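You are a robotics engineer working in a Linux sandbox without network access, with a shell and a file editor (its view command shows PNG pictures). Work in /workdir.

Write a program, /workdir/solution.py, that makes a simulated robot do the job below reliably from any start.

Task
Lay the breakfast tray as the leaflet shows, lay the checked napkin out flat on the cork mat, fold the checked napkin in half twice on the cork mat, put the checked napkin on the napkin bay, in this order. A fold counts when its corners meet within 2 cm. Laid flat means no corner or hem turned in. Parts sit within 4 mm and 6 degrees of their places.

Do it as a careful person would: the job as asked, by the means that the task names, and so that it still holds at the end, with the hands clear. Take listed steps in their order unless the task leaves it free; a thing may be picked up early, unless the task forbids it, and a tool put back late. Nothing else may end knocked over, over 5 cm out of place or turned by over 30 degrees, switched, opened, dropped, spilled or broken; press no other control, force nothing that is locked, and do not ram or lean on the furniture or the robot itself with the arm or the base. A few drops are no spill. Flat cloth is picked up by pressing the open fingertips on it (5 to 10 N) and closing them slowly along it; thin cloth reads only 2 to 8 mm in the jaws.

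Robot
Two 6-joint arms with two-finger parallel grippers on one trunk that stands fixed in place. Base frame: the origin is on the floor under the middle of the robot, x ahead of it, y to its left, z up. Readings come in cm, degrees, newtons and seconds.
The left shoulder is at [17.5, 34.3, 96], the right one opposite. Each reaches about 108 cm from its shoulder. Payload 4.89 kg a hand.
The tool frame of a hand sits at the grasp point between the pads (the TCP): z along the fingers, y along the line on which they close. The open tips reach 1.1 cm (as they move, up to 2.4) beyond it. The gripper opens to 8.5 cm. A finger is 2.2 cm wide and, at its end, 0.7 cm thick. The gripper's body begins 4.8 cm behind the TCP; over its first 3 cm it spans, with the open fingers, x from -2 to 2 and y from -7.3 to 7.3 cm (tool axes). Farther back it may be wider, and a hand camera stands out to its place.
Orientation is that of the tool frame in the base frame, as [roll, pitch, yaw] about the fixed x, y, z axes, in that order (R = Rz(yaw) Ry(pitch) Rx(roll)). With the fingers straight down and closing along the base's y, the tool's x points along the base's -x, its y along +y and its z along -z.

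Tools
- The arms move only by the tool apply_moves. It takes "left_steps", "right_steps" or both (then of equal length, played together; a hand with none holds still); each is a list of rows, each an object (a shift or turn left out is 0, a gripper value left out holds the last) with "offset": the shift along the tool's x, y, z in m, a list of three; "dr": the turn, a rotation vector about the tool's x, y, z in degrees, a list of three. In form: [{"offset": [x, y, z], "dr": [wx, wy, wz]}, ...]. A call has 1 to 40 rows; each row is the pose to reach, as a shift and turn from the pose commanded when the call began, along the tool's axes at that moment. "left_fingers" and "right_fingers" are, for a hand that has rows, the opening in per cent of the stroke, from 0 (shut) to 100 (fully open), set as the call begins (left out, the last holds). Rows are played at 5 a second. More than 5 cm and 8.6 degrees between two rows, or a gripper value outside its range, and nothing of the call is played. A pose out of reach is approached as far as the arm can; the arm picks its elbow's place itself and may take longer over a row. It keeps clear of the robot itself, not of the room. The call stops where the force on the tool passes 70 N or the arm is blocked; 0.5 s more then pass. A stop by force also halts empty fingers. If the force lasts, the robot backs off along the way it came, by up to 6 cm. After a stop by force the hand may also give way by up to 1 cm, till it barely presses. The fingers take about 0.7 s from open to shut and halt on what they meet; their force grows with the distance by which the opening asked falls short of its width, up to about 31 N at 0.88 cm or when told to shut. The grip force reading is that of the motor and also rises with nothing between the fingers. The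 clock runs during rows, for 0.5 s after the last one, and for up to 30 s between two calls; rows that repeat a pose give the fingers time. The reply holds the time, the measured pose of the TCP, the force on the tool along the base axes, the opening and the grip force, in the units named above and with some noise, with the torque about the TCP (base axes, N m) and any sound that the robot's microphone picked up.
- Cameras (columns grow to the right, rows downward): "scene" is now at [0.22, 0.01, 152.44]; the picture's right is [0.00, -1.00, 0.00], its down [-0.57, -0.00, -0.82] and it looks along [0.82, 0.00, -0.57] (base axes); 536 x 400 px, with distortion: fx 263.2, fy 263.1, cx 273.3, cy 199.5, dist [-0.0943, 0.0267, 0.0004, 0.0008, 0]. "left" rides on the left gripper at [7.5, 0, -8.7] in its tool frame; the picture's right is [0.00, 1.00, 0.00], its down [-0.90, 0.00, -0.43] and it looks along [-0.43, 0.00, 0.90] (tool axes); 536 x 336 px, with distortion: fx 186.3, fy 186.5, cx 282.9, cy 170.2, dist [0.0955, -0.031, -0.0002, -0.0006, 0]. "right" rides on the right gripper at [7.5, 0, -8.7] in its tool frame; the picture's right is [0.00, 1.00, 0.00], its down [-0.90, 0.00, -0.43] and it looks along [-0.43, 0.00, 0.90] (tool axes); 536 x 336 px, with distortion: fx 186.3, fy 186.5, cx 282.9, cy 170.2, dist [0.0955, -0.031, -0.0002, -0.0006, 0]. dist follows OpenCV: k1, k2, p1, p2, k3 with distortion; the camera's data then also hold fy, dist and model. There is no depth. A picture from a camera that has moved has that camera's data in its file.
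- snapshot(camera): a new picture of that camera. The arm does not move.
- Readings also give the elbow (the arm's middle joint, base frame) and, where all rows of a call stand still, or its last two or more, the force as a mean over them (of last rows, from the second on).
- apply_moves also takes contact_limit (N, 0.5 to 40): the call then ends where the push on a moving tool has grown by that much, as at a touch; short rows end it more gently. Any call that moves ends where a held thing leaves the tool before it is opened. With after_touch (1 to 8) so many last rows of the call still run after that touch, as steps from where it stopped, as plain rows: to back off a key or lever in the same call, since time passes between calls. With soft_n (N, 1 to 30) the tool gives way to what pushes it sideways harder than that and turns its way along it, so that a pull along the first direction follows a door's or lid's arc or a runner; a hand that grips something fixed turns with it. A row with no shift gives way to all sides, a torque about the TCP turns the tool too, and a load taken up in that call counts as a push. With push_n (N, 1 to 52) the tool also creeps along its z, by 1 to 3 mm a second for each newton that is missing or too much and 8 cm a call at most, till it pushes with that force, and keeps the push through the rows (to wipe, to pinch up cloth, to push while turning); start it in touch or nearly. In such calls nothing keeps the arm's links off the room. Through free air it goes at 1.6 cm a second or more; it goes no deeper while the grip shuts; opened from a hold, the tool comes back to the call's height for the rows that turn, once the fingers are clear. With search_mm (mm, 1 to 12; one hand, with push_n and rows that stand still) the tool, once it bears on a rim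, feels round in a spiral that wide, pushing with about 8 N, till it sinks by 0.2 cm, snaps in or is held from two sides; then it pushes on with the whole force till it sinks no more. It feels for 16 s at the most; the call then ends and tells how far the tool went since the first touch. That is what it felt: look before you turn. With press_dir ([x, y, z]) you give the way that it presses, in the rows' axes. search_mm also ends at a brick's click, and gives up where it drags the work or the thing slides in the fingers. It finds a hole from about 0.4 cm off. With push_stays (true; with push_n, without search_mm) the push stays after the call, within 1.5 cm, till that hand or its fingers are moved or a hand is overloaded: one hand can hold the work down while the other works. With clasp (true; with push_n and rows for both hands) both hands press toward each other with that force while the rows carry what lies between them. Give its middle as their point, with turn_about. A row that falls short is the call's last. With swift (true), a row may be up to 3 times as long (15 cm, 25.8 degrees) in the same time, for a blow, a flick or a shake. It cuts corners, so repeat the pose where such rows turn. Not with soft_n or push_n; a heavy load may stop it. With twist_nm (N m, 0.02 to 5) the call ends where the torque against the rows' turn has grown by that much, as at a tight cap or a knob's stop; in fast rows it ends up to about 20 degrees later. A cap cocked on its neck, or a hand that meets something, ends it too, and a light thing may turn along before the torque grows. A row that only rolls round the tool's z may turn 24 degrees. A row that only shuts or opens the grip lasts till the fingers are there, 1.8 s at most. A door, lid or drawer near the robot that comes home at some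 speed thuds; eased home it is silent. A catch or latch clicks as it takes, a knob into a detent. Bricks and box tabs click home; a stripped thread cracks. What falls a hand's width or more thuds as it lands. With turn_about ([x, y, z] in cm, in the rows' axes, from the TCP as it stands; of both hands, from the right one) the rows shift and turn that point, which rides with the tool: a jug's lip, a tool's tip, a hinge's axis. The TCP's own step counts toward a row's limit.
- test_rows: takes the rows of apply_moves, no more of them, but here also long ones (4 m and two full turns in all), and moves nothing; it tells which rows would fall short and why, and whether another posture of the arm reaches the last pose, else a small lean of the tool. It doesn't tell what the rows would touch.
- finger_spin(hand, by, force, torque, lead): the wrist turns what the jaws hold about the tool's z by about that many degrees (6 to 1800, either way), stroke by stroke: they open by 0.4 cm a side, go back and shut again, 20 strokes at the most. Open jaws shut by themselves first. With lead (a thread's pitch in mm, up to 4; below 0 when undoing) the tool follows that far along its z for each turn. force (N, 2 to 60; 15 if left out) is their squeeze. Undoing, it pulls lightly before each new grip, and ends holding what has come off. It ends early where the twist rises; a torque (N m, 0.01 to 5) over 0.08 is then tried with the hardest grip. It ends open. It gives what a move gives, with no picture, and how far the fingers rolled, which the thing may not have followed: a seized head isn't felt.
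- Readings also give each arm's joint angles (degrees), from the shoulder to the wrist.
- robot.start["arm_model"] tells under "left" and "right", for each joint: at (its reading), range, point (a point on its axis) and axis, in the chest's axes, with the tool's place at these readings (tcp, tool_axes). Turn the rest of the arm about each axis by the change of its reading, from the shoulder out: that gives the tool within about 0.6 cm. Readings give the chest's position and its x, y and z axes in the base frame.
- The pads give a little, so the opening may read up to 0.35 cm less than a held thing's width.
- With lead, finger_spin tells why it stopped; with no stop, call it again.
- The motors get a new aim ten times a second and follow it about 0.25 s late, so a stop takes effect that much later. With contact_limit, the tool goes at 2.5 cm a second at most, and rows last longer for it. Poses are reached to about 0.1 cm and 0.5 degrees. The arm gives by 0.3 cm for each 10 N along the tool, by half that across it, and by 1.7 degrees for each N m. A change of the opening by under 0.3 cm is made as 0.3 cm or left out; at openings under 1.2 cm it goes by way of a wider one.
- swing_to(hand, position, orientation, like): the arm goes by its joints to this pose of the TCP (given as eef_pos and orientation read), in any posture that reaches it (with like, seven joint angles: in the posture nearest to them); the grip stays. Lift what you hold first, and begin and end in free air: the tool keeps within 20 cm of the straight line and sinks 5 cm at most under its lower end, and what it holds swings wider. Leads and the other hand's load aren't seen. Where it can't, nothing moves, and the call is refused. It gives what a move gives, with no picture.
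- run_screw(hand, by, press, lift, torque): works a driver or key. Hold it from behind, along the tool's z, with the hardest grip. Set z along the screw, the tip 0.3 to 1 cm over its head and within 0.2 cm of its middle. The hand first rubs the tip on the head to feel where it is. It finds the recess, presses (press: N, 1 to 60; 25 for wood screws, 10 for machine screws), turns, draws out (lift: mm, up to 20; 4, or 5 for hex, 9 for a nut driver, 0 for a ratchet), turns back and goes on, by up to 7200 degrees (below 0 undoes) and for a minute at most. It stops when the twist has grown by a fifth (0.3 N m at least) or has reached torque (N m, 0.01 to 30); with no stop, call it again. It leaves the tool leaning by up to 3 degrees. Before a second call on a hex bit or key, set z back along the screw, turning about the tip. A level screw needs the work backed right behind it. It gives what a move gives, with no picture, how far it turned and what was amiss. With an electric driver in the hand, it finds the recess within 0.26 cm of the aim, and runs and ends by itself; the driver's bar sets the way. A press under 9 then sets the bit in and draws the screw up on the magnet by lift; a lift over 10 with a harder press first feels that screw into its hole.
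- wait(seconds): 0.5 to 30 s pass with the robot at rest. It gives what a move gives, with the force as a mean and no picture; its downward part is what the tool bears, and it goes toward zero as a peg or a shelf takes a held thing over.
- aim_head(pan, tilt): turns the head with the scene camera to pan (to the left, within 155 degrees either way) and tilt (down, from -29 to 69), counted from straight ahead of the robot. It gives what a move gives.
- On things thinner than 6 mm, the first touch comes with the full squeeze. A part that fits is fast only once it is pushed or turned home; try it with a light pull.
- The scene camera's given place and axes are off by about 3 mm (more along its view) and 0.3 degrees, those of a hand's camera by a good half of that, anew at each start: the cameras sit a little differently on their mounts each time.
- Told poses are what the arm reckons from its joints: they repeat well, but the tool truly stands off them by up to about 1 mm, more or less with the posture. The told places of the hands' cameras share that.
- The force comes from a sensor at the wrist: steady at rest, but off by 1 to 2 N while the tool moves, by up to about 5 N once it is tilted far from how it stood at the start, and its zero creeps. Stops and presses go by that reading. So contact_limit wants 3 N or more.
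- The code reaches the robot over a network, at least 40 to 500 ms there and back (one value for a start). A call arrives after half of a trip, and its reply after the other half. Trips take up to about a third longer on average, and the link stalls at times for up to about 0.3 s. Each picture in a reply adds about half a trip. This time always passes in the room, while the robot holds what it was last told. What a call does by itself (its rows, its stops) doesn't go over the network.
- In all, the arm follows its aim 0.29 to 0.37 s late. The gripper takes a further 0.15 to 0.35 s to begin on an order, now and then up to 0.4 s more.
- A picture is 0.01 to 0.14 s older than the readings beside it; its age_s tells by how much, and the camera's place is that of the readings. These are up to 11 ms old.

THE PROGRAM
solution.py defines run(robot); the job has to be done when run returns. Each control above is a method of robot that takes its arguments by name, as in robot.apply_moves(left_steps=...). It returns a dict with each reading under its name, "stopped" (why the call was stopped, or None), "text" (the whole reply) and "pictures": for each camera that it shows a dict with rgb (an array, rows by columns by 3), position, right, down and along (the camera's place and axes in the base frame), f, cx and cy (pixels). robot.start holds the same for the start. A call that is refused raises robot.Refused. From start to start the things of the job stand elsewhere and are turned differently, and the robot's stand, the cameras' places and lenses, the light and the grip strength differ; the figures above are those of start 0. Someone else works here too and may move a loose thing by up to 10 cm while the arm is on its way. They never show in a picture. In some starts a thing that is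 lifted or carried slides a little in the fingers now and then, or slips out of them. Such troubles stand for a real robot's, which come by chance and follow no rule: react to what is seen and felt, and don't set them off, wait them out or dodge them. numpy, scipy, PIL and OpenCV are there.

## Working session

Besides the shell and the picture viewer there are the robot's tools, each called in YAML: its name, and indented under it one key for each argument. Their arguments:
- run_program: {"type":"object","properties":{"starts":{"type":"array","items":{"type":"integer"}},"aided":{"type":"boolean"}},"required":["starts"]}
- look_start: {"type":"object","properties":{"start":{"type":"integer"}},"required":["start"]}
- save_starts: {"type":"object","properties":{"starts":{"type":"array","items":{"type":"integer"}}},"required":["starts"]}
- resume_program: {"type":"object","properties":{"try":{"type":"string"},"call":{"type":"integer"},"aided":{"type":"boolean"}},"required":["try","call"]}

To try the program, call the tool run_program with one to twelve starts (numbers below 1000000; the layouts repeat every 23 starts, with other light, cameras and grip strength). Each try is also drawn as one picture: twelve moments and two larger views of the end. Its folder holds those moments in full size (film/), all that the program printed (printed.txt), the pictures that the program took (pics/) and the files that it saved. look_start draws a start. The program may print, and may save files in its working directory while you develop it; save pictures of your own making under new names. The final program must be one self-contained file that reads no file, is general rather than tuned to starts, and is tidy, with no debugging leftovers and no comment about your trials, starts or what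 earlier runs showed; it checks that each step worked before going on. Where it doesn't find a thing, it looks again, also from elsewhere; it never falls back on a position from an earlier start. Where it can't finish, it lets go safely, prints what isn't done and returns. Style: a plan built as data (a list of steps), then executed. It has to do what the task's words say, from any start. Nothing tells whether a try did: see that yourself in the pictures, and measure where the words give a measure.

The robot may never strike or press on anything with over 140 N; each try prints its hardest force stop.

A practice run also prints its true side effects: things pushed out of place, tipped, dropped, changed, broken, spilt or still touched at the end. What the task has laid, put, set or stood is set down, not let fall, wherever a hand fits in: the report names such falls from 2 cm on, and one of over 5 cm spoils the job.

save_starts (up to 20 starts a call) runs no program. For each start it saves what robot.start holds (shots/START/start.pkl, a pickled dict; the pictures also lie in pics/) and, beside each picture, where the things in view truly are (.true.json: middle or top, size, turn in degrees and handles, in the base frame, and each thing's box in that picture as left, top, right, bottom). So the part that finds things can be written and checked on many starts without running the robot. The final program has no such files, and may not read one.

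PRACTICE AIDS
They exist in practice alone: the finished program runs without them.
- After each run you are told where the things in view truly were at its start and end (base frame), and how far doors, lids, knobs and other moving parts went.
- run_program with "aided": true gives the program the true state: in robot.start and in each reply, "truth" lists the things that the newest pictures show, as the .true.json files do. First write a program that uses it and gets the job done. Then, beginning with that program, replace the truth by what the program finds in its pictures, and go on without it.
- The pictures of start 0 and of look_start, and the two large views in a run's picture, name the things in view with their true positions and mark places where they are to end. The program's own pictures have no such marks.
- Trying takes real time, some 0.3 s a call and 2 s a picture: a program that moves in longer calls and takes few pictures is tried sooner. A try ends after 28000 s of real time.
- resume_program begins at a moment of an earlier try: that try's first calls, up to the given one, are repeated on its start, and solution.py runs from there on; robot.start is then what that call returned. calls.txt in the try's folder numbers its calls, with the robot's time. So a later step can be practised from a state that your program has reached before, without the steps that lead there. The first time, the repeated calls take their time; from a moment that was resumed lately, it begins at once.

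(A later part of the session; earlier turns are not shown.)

```bash
cd /workdir/dev; for f in ../runs/0{49,50,51,52,53}_*/log.txt; do grep -n -B2 -A1 "TROUBLE.*\(left the tool\|napkin is not in the fingers\)" $f | grep -v "stop:" | sed "s|^|$(echo $f | sed 's/.*runs.//;s/.log.txt//;s/_start/_/') |" | sed -E 's/ F\[[^]]*\]//g' | cut -c1-260; done | grep -v "carried\|  way\|gripped\|between" | head -60
```

```text
049_248 16:[35.5 c22] TROUBLE lay the salt shaker on the tray stopped in row 7 (left hand): the held thing left the tool; the commanded pose is now the measured one
049_248 17-[41.2 c26] boards [84.97, 37.48, 0.2] [85.25, 3.25]
049_248 --
049_248 141-[483.7 c260] scooped: l [59.8,6.0,76.6,-100.2,78.5,-16.9] g4.64/0.1 | r [59.8,-6.1,76.5,100.0,78.1,16.9] g4.6/0.1 [[61.1,8.2,71.8],[89.1,7.5,74.5],[89.2,7.6,74.5],[62.5,7.6,70.4]] 0.46
049_248 142-[486.1 c263] taken: l [59.1,5.9,74.9,-100.0,78.5,-16.9] g0.0/17.6 | r [59.0,-6.0,75.0,100.1,78.6,17.1] g0.0/19.0 [[60.8,7.8,70.5],[89.1,7.5,74.5],[89.2,7.6,74.5],[62.5,7.5,70.5]] 0.46
049_248 143:[486.1 c263] TROUBLE fold the napkin in half again the napkin is not in the fingers
049_248 144-[488.4 c264] TROUBLE let go the left arm does not reach [52.  7. 76.]
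049_248 --
049_248 153-[532.5 c288] scooped: l [59.9,6.0,76.6,-100.2,78.1,-17.1] g4.64/0.0 | r [59.8,-6.0,76.6,100.6,78.6,17.4] g4.6/0.0 [[60.7,7.9,70.5],[89.3,7.5,74.5],[89.4,7.6,74.5],[62.5,7.7,70.4]] 0.46
049_248 154-[535.0 c291] taken: l [59.2,6.0,75.0,-99.8,78.7,-16.5] g0.0/19.2 | r [59.2,-6.0,74.9,99.7,78.3,17.0] g0.0/19.0 [[60.7,7.9,70.5],[89.3,7.5,74.5],[89.4,7.6,74.5],[62.4,7.7,70.5]] 0.46
049_248 155:[535.0 c291] TROUBLE fold the napkin in half again the napkin is not in the fingers
049_248 156-[537.2 c292] TROUBLE let go the left arm does not reach [52.  7. 76.]
049_248 --
049_248 165-[581.3 c316] scooped: l [59.8,6.0,76.5,-99.8,78.5,-16.8] g4.6/0.0 | r [59.8,-6.0,76.6,100.7,78.4,17.4] g4.6/0.1 [[60.6,7.9,70.5],[89.3,7.2,74.5],[89.4,7.4,74.5],[62.5,7.7,70.4]] 0.46
049_248 166-[583.6 c319] taken: l [59.1,6.0,75.0,-100.1,78.4,-16.7] g0.0/19.7 | r [59.1,-6.0,75.0,99.8,78.6,16.8] g0.0/19.4 [[60.7,7.9,70.5],[89.3,7.2,74.5],[89.4,7.4,74.5],[62.4,7.7,70.5]] 0.46
049_248 167:[583.6 c319] TROUBLE fold the napkin in half again the napkin is not in the fingers
049_248 168-[585.9 c320] TROUBLE let go the left arm does not reach [52.  7. 76.]
051_279 119-[473.8 c224] pinched: r [81.8,-9.1,77.7,-5.3,0.2,-0.0] g0.08/34.7 [[81.6,-6.2,75.3],[96.1,-29.5,77.4],[75.8,-8.8,75.2],[94.0,-28.2,75.4]] 0.3
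051_279 121:[477.0 c226] TROUBLE stopped in row 6 (right hand): the held thing left the tool; the commanded pose is now the measured one
051_279 122-[480.7 c228] let go: l [58.7,19.3,105.0,0.2,0.1,0.1] g3.0/0.0 | r [73.9,-12.1,108.1,34.7,-0.2,0.3] g3.0/0.0 [[80.9,-16.3,76.3],[91.4,-17.7,76.9],[70.7,-4.1,74.1],[89.3,-15.5,75.6]] 0.25
051_286 35-[151.4 c69] taut: l [56.8,7.8,108.7,-49.7,-0.0,-0.1] g0.0/9.1 | r [56.7,-25.3,108.7,50.1,0.2,-0.1] g0.2/20.7 [[65.5,-36.6,83.1],[56.8,-25.0,106.3],[55.9,-29.8,80.7],[54.9,-47.5,72.0]] 0.27
051_286 36:[151.4 c69] TROUBLE the napkin is not in the fingers
051_286 37-[161.0 c73] let go: l [58.2,29.2,105.0,-0.1,0.1,0.1] g3.05/0.0 | r [89.0,-2.8,84.5,25.1,3.4,1.6] g3.0/0.0 [[63.7,-9.2,76.4],[89.8,-2.9,75.9],[71.9,2.5,74.1],[59.8,-8.2,62.8]] 0.35
052_291 95-[296.7 c135] pinched: l [88.8,5.8,77.6,-167.6,-0.1,0.1] g0.22/22.9 | r [76.1,-17.9,77.5,104.0,0.1,0.2] g0.14/1.1 [[76.0,-17.5,75.2],[88.9,5.8,75.3],[95.4,-4.2,74.1],[99.1,-24.6,74.3]] 0.75
052_291 96-[304.6 c137] taut: l [61.4,3.3,108.7,-49.9,-0.1,0.2] g0.22/23.0 | r [61.5,-31.8,108.7,50.0,-0.2,0.1] g0.0/18.7 [[59.0,-8.7,80.7],[61.4,3.2,106.4],[55.5,11.8,79.5],[55.5,-11.8,68.0]] 0.2
052_291 97:[304.6 c137] TROUBLE the napkin is not in the fingers
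052_291 98-[314.9 c141] let go: l [88.7,-12.7,82.4,-33.4,42.1,-27.6] g2.99/0.0 | r [63.0,-48.2,105.0,0.4,-0.1,-0.1] g3.02/0.2 [[79.7,-17.2,74.1],[94.6,-16.2,75.5],[66.2,-13.2,74.2],[65.5,-8.4,64.0]] 0.44
053_300 52-[215.8 c104] taut: l [57.0,0.8,108.7,-50.2,0.0,0.1] g0.16/6.0 | r [57.0,-28.6,108.6,49.7,-0.1,-0.1] g0.0/1.6 [[52.8,15.3,67.2],[57.0,18.1,84.2],[57.1,0.6,106.3],[52.0,10.9,78.4]] 0.12
053_300 53:[215.8 c104] TROUBLE relay the napkin is not in the fingers
053_300 54-[225.2 c108] let go: l [86.4,-13.9,83.9,-34.6,24.6,-17.1] g2.96/0.2 | r [58.6,-48.0,105.0,0.2,0.0,-0.1] g2.99/0.1 [[60.4,-18.2,60.8],[63.0,-24.0,75.2],[91.0,-17.2,75.1],[61.4,-19.9,72.7]] 0.26
053_307 7-[30.9 c16] pinched: r [101.8,-14.3,77.8,48.9,19.5,22.6] g0.15/44.5 [[84.8,-6.7,74.1],[91.5,-18.5,74.2],[101.8,-14.5,75.0],[87.1,2.1,74.1]] 0.27
053_307 9:[34.2 c18] TROUBLE stopped in row 3 (right hand): the held thing left the tool; the commanded pose is now the measured one
053_307 10-[38.5 c20] let go: l [57.5,24.2,105.0,-0.3,0.2,-0.3] g3.0/0.1 | r [91.1,-14.5,100.2,47.6,15.6,16.5] g3.0/0.0 [[84.5,-6.9,74.1],[91.8,-18.6,74.3],[106.7,-20.5,74.1],[90.2,2.8,74.1]] 0.36
053_314 29-[96.6 c49] pinched: r [75.9,-18.2,77.6,107.0,0.1,0.0] g0.07/33.0 [[75.9,-18.1,75.4],[89.0,5.4,75.5],[93.4,-6.2,74.1],[98.0,-25.7,74.3]] 0.75
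053_314 31:[101.8 c50] TROUBLE stopped in row 21 (right hand): the held thing left the tool; the commanded pose is now the measured one
053_314 32-[111.4 c54] let go: l [88.8,-12.5,82.4,-33.3,40.0,-26.4] g2.97/0.0 | r [62.9,-48.0,105.1,0.0,-0.1,-0.1] g3.04/0.0 [[68.5,-21.3,74.2],[94.7,-16.8,76.7],[68.4,-26.4,74.6],[67.3,-9.6,62.9]] 0.38
```

```bash
cd /workdir/dev; python3 fin.py; wc /workdir/solution.py; sed -n 1,420p /workdir/solution.py
```

```text
unused ['_']
undefined []
1714 lines; over 120: 0 over 130: 0
 1713 11050 87662 /workdir/solution.py
"""Lays the breakfast tray, spreads the checked napkin on the cork mat, folds it twice and puts it in the napkin bay.

Lengths are in cm, angles in degrees, places in the base frame. The job itself is the list PLAN at the end.
"""
from dataclasses import dataclass
from functools import cached_property
from itertools import product

import numpy as np
import cv2
from scipy import ndimage, optimize
from scipy.spatial.transform import Rotation as Rot

HANDS = ("left", "right")
SIDE = {"left": 1.0, "right": -1.0}
UP = np.array([0.0, 0.0, 1.0])
ARM_BASE, ARM_OFFSET, WRIST_LINK, HAND_LINK, ARM_REACH = np.array([6.0, 42.0, 96.0]), 13.4, 10.0, 24.2, 80.3
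UPPER_ARM, FOREARM = 42.5, 39.2
STROKE, CAMERA = 8.5, np.array([7.5, 0.0, -8.7])
FINGERS_DOWN = np.diag([-1.0, 1.0, -1.0])
PATIENCE = 1800.0       # seconds after which nothing is tried anew


class Trouble(Exception):
    """A step did not work."""


class Undone(Trouble):
    """What an earlier step should have left is not there."""


# ---------------------------------------------------------------- geometry

def unit(deg):
    return np.stack([np.cos(np.radians(deg)), np.sin(np.radians(deg))], -1)


def heading(v):
    return float(np.degrees(np.arctan2(v[1], v[0])))


def wrap(angle, about=0.0, period=360.0):
    return (angle - about + period / 2) % period - period / 2 + about


def length(v):
    return np.linalg.norm(v, axis=-1)


def ramp(v, lo, hi):
    return np.clip((v - lo) / (hi - lo), 0, 1)


def circle(radius, z=0.0, count=48):
    return np.c_[radius * unit(np.arange(count) * 360 / count), np.full(count, z)]


def grid(half, step):
    """Level offsets that fill a rectangle."""
    x, y = (np.arange(-h, h + 1e-6, step) for h in np.broadcast_to(half, 2))
    return np.stack(np.meshgrid(x, y, [0.0], indexing="ij"), -1)[:, :, 0]


def pose(place, yaw=0.0, lean=(0.0, 0.0)):
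    """A pose is [x, y, z, yaw, lean x, lean y]: fingers down, turned by yaw, then tipped toward lean."""
    return np.r_[place, yaw, lean].astype(float)


def axes(q):
    turn = Rot.from_rotvec([q[5], -q[4], 0], degrees=True) * Rot.from_euler("z", q[3], degrees=True)
    return turn.as_matrix() @ FINGERS_DOWN


def posed(place, r, near_yaw):
    """The pose whose tool has the axes r."""
    lean = np.degrees(np.arccos(np.clip(-r[2, 2], -1, 1))) * unit(heading(r[:, 2]))
    turn = axes(pose(np.zeros(3), 0, lean)).T @ r
    return pose(place, wrap(-heading(turn[:, 0]), near_yaw), lean)


def moved(q, by):
    return q + np.r_[by, np.zeros(6 - len(by))]


def radial(hand, p):
    """Heading from an arm's base to a point."""
    return heading([p[0] - ARM_BASE[0], p[1] - SIDE[hand] * ARM_BASE[1]])


def reaches(hand, q, limit=ARM_REACH):
    z = axes(q)[:, 2]
    wrist = q[:3] - HAND_LINK * z - ARM_BASE * [1, SIDE[hand], 1]
    pan = heading(wrist) + SIDE[hand] * np.degrees(np.arcsin(min(1.0, ARM_OFFSET / length(wrist[:2]))))
    across = np.r_[unit(pan + 90), 0]
    link = np.cross(z, across)
    wrist = wrist - WRIST_LINK * link / length(link)
    wrist, link = (np.array([v[:2] @ unit(pan), v[2]]) for v in (wrist, link))
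    stretch = length(wrist)
    bend = np.degrees(np.arccos(min(1.0, (FOREARM ** 2 + stretch ** 2 - UPPER_ARM ** 2) / (2 * FOREARM * stretch))))
    return stretch < limit and abs(q[3] - pan) < 165 and bend - heading(wrist) + heading(link) < 180


def leaning(hand, place, yaw, level_tips, most=70):
    """The most upright pose that the arm reaches there, or None; level_tips keeps both tips at one height."""
    way = radial(hand, place)
    if level_tips:
        way = wrap(yaw, way, 180)
    poses = (pose(place, yaw, tilt * unit(way)) for tilt in np.arange(0, most + 1, 2.0))
    return next((q for q in poses if reaches(hand, q)), None)


def tip_reach(gap):
    """How far the fingertips stand out beyond the TCP."""
    return 2.4 - 1.3 * (gap / STROKE) ** 2.5


def hand_points(q, gap):
    """Points on the faces of the fingers, the gripper's body and its camera that can meet something below."""
    g, tip = gap / 2, tip_reach(gap)
    finger = [(1.1, g, tip), (1.1, g + 0.8, tip), (1.1, g + 1.4, tip - 1.8), (1.3, g + 1.7, tip - 3.2),
              (1.9, g + 2.8, tip - 4.2), (2.0, 4.8 + 0.6 * g, -4.8), (3.6, 2.0, -5.2)]
    points = [(sx * x, sy * y, z) for x, y, z in finger for sx in (-1, 0, 1) for sy in (-1, 1)]
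    points += [(x, y, z) for x, z in ((5.5, -7.3), (8.0, -7.3), (10.0, -8.5), (10.0, -12.0)) for y in (-2.6, 0, 2.6)]
    return q[:3] + np.array(points) @ axes(q).T


# ---------------------------------------------------------------- cameras

class Picture:
    def __init__(self, data, hands=()):
        self.rgb = np.ascontiguousarray(data["rgb"], np.uint8)
        self.pos = np.array(data["position"], float)
        u, _, vt = np.linalg.svd(np.array([data["right"], data["down"], data["along"]], float))
        self.R = u @ vt
        self.K = np.array([[data["f"], 0, data["cx"]], [0, data.get("fy", data["f"]), data["cy"]], [0, 0, 1.0]])
        self.dist = np.array(data.get("dist", np.zeros(5)), float)
        self.free = np.zeros(self.rgb.shape[:2], np.uint8)
        self.free[2:-2, 2:-2] = 1
        for q, gap in hands:
            self.blank_hand(q[:3], axes(q), gap)

    def project(self, points):
        c = (np.asarray(points, float) - self.pos) @ self.R.T
        x, y = (c[..., k] / np.maximum(c[..., 2], 1e-3) for k in (0, 1))
        r2 = x * x + y * y
        k1, k2, p1, p2, k3 = self.dist
        gain = 1 + r2 * (k1 + r2 * (k2 + r2 * k3))
        u = x * gain + 2 * p1 * x * y + p2 * (r2 + 2 * x * x)
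        v = y * gain + p1 * (r2 + 2 * y * y) + 2 * p2 * x * y
        pixels = np.stack([u * self.K[0, 0] + self.K[0, 2], v * self.K[1, 1] + self.K[1, 2]], -1)
        pixels[r2 > 3.0] = -1e3
        return pixels

    def sample(self, layer, pixels, nearest=False):
        """A layer's values at pixels of any shape; 0 outside the picture."""
        flat = pixels.reshape(-1, 2).astype(np.float32)
        flat = np.pad(flat, ((0, -len(flat) % 1000), (0, 0))).reshape(-1, 1000, 2)
        values = cv2.remap(layer, flat, None, cv2.INTER_NEAREST if nearest else cv2.INTER_LINEAR)
        return values.reshape(-1, *layer.shape[2:])[:pixels[..., 0].size].reshape(*pixels.shape[:-1], *layer.shape[2:])

    def shows(self, pixels):
        return self.sample(self.free, pixels, True) > 0

    @cached_property
    def log(self):
        return cv2.GaussianBlur(np.log(self.rgb.astype(np.float32) + 8), (0, 0), 0.6)

    @cached_property
    def tint(self):
        """Redness, yellowness and brightness, each counted from those of the green table top."""
        tint = np.dstack([self.log[..., 0] - self.log[..., 1], self.log[..., 1] - self.log[..., 2], self.log.mean(-1)])
        table = (tint[..., 0] < -0.03) & (tint[..., 1] > 0.06) & (tint[..., 2] > 3.9) & (self.free > 0)
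        return tint - (np.median(tint[table], 0) if table.sum() > 300 else np.float32([-0.15, 0.22, 4.7]))

    def blank_hand(self, p, r, gap):
        """Marks the pixels that a gripper covers."""
        def block(*levels):
            return np.array([[s * x, y, z] for x, y0, y1, z in levels for s in (-1, 1) for y in (y0, y1)])
        g, tip = gap / 2, tip_reach(gap) + 0.2
        finger = [block((1.3, g - 0.2, g + 1.0, tip), (1.4, g - 0.2, g + 2.0, tip - 4.0)),
                  block((2.1, g + 0.2, g + 3.2, tip - 3.6), (2.1, 0.6, 5.0 + 0.6 * g, -6.5), (2.1, 0.6, 5.5, -9.0))]
        blocks = finger + [f * [1, -1, 1] for f in finger] + [block((3.6, -4.5, 4.5, -5.2), (4.0, -4.5, 4.5, -9.0))]
        if length(self.pos - p - r @ CAMERA) > 1.5:
            blocks.append(block((7.5, -5, 5, -7.0), (7.5, -5, 5, -30.0)) + [2.5, 0, 0])
        mix = np.linspace(0, 1, 7)[:, None, None, None]
        for b in blocks:
            pixels = self.project(p + (b[:, None] * mix + b[None] * (1 - mix)).reshape(-1, 3) @ r.T)
            pixels = pixels[pixels[:, 0] > -999]
            if len(pixels) > 2:
                cv2.fillConvexPoly(self.free, cv2.convexHull(pixels.astype(np.int32)), 0)


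# ---------------------------------------------------------------- motion

class Body:
    """The robot, moved by poses in the base frame."""

    def __init__(self, robot):
        self.robot, self.last = robot, dict(robot.start)
        self.yaw = {hand: 0.0 for hand in HANDS}
        self.mount_error = {hand: np.zeros(6) for hand in HANDS}

    def call(self, control, **args):
        try:
            self.last.update(getattr(self.robot, control)(**args))
        except self.robot.Refused as refusal:
            raise Trouble(f"{control} was refused: {refusal}") from None

    def at(self, hand):
        r = Rot.from_euler("xyz", self.last[hand + "_orientation"], degrees=True).as_matrix()
        q = posed(self.last[hand + "_eef_pos"], r, self.yaw[hand])
        self.yaw[hand] = q[3]
        return q

    def gap(self, hand):
        return self.last[hand + "_finger_gap"]

    def has_time(self):
        return self.last["t"] < PATIENCE

    def snap(self, camera):
        self.call("snapshot", camera=camera)
        pic = Picture(self.last["pictures"][camera], [(self.at(h), self.gap(h)) for h in HANDS])
        if camera in HANDS:
            shift, turn = self.mount_error[camera].reshape(2, 3) @ axes(self.at(camera)).T
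            pic.pos, pic.R = pic.pos + shift, Rot.from_rotvec(turn).apply(pic.R)
        return pic

    def play(self, rows, gaps=None, **options):
        """Plays up to 40 poses for each hand in rows."""
        for hand, poses in rows.items():
            q0 = self.at(hand)
            r0 = axes(q0)
            options[hand + "_steps"] = [
                {"offset": (r0.T @ (q[:3] - q0[:3]) / 100).tolist(),
                 "dr": Rot.from_matrix(r0.T @ axes(q)).as_rotvec(degrees=True).tolist()} for q in poses]
            if gaps and hand in gaps:
                options[hand + "_fingers"] = float(np.clip(100 * gaps[hand] / STROKE, 0, 100))
            self.yaw[hand] = (q0[3] + poses[-1][3]) / 2
        self.call("apply_moves", **options)
        return self.last["stopped"]

    def go(self, ways, gaps=None, step=4.5, rest=0, **options):
        """Moves hands together through their lists of poses; returns why the move was stopped, or None."""
        ways = {h: np.atleast_2d(w) for h, w in ways.items()}
        rows = {h: [self.at(h)] for h in ways}
        for leg in range(max(len(w) for w in ways.values())):
            ends = {h: (rows[h][-1], w[min(leg, len(w) - 1)]) for h, w in ways.items()}
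            n = int(np.ceil(max(max(length(b[:3] - a[:3]) / step, length(b[3:] - a[3:]) / 7.5, 1e-3)
                                for a, b in ends.values())))
            for h, (a, b) in ends.items():
                rows[h] += [a + (b - a) * k / n for k in range(1, n + 1)]
        rows = {h: r[1:] + r[-1:] * rest for h, r in rows.items()}
        for first in range(0, len(next(iter(rows.values()))), 38):
            part = {h: r[first:first + 38] for h, r in rows.items()}
            if self.play(part, gaps if first == 0 else None, **options):
                return self.last["stopped"]
            if "push_n" not in options and any(length(self.at(h)[:3] - r[-1][:3]) > 0.9 for h, r in part.items()):
                return "the arm fell short"
        return None

    def move(self, ways, gaps=None, **options):
        """Like go, for moves that nothing should stop."""
        stop = self.go(ways, gaps, **options)
        if stop:
            raise Trouble(stop)

    def stay(self, hands, gap=None, rows=2, **options):
        gaps = None if gap is None else {h: gap for h in hands}
        return self.play({h: [self.at(h)] * rows for h in hands}, gaps, **options)

    def raise_to(self, hands, z):
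        low = {h: moved(self.at(h), (z - self.at(h)[2]) * UP) for h in hands if self.at(h)[2] < z - 0.5}
        return self.go({h: within_reach(h, q) for h, q in low.items()}) if low else None

    def park(self):
        """Takes both hands up and away from the table."""
        self.raise_to(HANDS, 92)
        self.move({h: pose([42, 62 * SIDE[h], 104]) for h in HANDS})


def within_reach(hand, q):
    """The pose, leaned more or less if the arm needs that."""
    way = unit(radial(hand, q))
    for extra in sorted(range(-30, 60, 2), key=abs):
        if reaches(hand, q + np.r_[0, 0, 0, 0, extra * way]):
            return q + np.r_[0, 0, 0, 0, extra * way]
    raise Trouble(f"the {hand} arm does not reach {q[:3].round()}")


def view_pose(hand, target, distance, yaw=None, least=-10):
    """A pose from which the hand's camera sees the target clear of the fingers, from as steeply as it can."""
    yaw = 0.7 * radial(hand, target) if yaw is None else yaw
    for tilt in np.arange(least, 50, 2.0):
        q = pose(target, yaw, tilt * unit(yaw))
        q[:3] -= distance * axes(pose(target, yaw, (tilt + 9.5) * unit(yaw)))[:, 2] + axes(q) @ CAMERA
        if reaches(hand, q):
            break
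    return q


# ---------------------------------------------------------------- seeing the napkin

TABLE_Z, MAT_HALF, NAPKIN, CHECK = 74.0, 21.5, 31.2, 1.95


class TopView:
    """A picture redrawn as a map of a level plane: rows along x, columns along y."""

    def __init__(self, pic, centre, half, z=TABLE_Z, res=0.1):
        self.pic, self.res, self.origin = pic, res, np.asarray(centre, float)[:2] - half
        steps = np.arange(0, 2 * half, res)
        self.xy = self.origin + np.stack(np.meshgrid(steps, steps, indexing="ij"), -1)
        px = pic.project(np.dstack([self.xy, np.full(self.xy.shape[:2], z)])).astype(np.float32)
        self.rgb = cv2.remap(pic.rgb, px[..., 0], px[..., 1], cv2.INTER_LINEAR)
        self.seen = cv2.remap(pic.free, px[..., 0], px[..., 1], cv2.INTER_NEAREST) > 0
        log = np.log(cv2.GaussianBlur(self.rgb.astype(np.float32), (0, 0), 0.1 / res) + 5)
        self.red, self.yellow = log[..., 0] - log[..., 1], log[..., 1] - log[..., 2]

    def at(self, layer, xy):
        ij = (np.asarray(xy) - self.origin) / self.res
        return ndimage.map_coordinates(layer, [ij[..., 0], ij[..., 1]], order=1, mode="nearest", output=float)

    def square(self, centre, half):
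        return (np.abs(self.xy - np.asarray(centre)[:2]) < half).all(-1)

    def outline(self, mask):
        found = cv2.findContours(mask.astype(np.uint8), cv2.RETR_EXTERNAL, cv2.CHAIN_APPROX_NONE)[0]
        return self.origin + max(found, key=cv2.contourArea)[:, 0, ::-1] * self.res


class Corner:
    """A corner of the napkin; kind is the tone of its check (0 white, 1 pink, 2 red): neighbours differ by one."""

    def __init__(self, tip, edges, kind=0, score=0.0):
        self.tip, self.edges, self.kind, self.score = tip, edges, kind, score
        inward = (edges / np.linalg.norm(edges, axis=1, keepdims=True)).sum(0)
        self.inward = inward / np.linalg.norm(inward)


class ClothView(TopView):
    """The napkin on a square of cork or wood (its middle, and half its side): outline, checks and free corners."""

    def __init__(self, pic, mat, centre=None, half=30.0, res=0.1, height=0.1, mat_half=MAT_HALF):
        super().__init__(pic, mat if centre is None else centre, half, TABLE_Z + height, res)
        on_mat = self.square(mat, mat_half - 0.5)
        self.cloth = np.zeros_like(on_mat)
        self.area = 0.0
        whole = TopView(pic, mat, mat_half - 0.5, res=0.2)
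        if whole.seen.sum() < 200:
            return
        cork = whole.seen & (whole.yellow > np.percentile(whole.yellow[whole.seen], 99.3) - 0.2)
        self.red -= np.median(whole.red[cork])
        self.yellow -= np.median(whole.yellow[cork])
        self.cover = np.where(on_mat, ramp(self.yellow, -0.08, -0.26),
                              ramp(self.yellow, -0.22, -0.31) * ramp(self.red, -0.42, -0.33))
        self.cover = np.maximum(self.cover, ramp(self.red, 0.25, 0.4) * (self.yellow < -0.05)) * self.seen
        solid = ndimage.binary_opening(self.cover > 0.5, iterations=int(round(0.2 / res)))
        labels, n = ndimage.label(solid)
        region = self.square(mat, mat_half + 1)
        reds = ndimage.sum((self.red > 0.35) & region, labels, np.arange(1, n + 1)) * res ** 2
        if n and reds.max() > 1.0:
            near = ndimage.binary_dilation(labels == 1 + np.argmax(reds), iterations=int(round(0.3 / res)))
            self.cloth = ndimage.binary_fill_holes(near & (self.cover > 0.5))
            self.area = self.cloth.sum() * res ** 2
            self.middle = self.xy[self.cloth].mean(0)
        inside = np.where(ndimage.binary_erosion(self.cloth), 1.0, self.cover * ndimage.binary_dilation(self.cloth))
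        white, red = ramp(self.red, -0.07, -0.19), ramp(self.red, 0.15, 0.35)
        self.tones = [white * inside, (1 - white - red) * inside, red * inside]
        self.bare = np.where(self.seen, 1 - inside, 0.4)

    def wave(self, headings, about=None, within=None):
        """The stripes that run across each heading: their strength and their phase at the point about."""
        use = self.cloth & self.seen
        if within:
            use &= length(self.xy - about) < within
        skip = max(1, int(0.3 / self.res))
        use, xy, red = (a[::skip, ::skip] for a in (use, self.xy, self.red))
        if use.sum() < 20:
            return np.zeros(np.shape(headings), complex)
        along = (xy[use] - (self.middle if about is None else about)) @ unit(headings).T
        return (red[use] - red[use].mean()) @ np.exp(-1j * np.pi * along / CHECK) / use.sum()

    def sharpest(self, way, about, within):
        """The heading near way across which the stripes run."""
        ways = way + np.arange(-5, 5.01, 0.25)
        return ways[np.argmax(abs(self.wave(ways, about, within)))]

    def grain(self, about=None, within=None):
        """The heading of the checks' lines that is nearest to straight ahead."""
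        best = 0.0
        for steps in (np.arange(-45, 45, 1.5), np.arange(-1.5, 1.5, 0.1)):
            strength = sum(abs(self.wave(best + steps + k, about, within)) for k in (0, 90))
            best += steps[np.argmax(strength)]
        return best

    def on_line(self, point, way, within=5.0):
        """The point, shifted along the heading way onto the nearest line between two rows of checks."""
        phase = np.degrees(np.angle(self.wave(np.array(way), point, within)))
        return point - wrap(phase + 90, 0, 180) / 180 * CHECK * unit(way)

    def peaks(self, span=1.5, widest=128.0):
        """Sharp points of the outline, each with the headings of its two sides."""
        if not self.area:
            return []
        line = ndimage.gaussian_filter1d(self.outline(self.cloth), 0.1 / self.res, axis=0, mode="wrap")
        k = int(span / self.res / 1.15)
        back, ahead = np.roll(line, k, 0) - line, np.roll(line, -k, 0) - line
        cos = (back * ahead).sum(1) / (np.linalg.norm(back, axis=1) * np.linalg.norm(ahead, axis=1) + 1e-9)
        cos[self.at(self.cloth.astype(float), line + (back + ahead) / 3) < 0.5] = -1
        best = (cos == ndimage.maximum_filter1d(cos, k + 1, mode="wrap")) & (cos > np.cos(np.radians(widest)))
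        return [(line[i], heading(back[i]), heading(ahead[i])) for i in np.flatnonzero(best)]

    def corners(self):
        """Fits the pattern of a corner (two by two checks with bare ground around) to every peak."""
        ticks = (np.arange(2)[:, None] + [0.15, 0.5, 0.85]).ravel()
        inner = np.stack(np.meshgrid(ticks, ticks), -1).reshape(-1, 2)
        rim = np.array([[s, t] for s in np.r_[-0.2, ticks] for t in (-0.14, -0.35)])
        outer = np.vstack([rim, rim[:, ::-1]])
        w_in, w_out = np.exp(-0.45 * inner.sum(1)), np.exp(-0.7 * outer.max(1))
```

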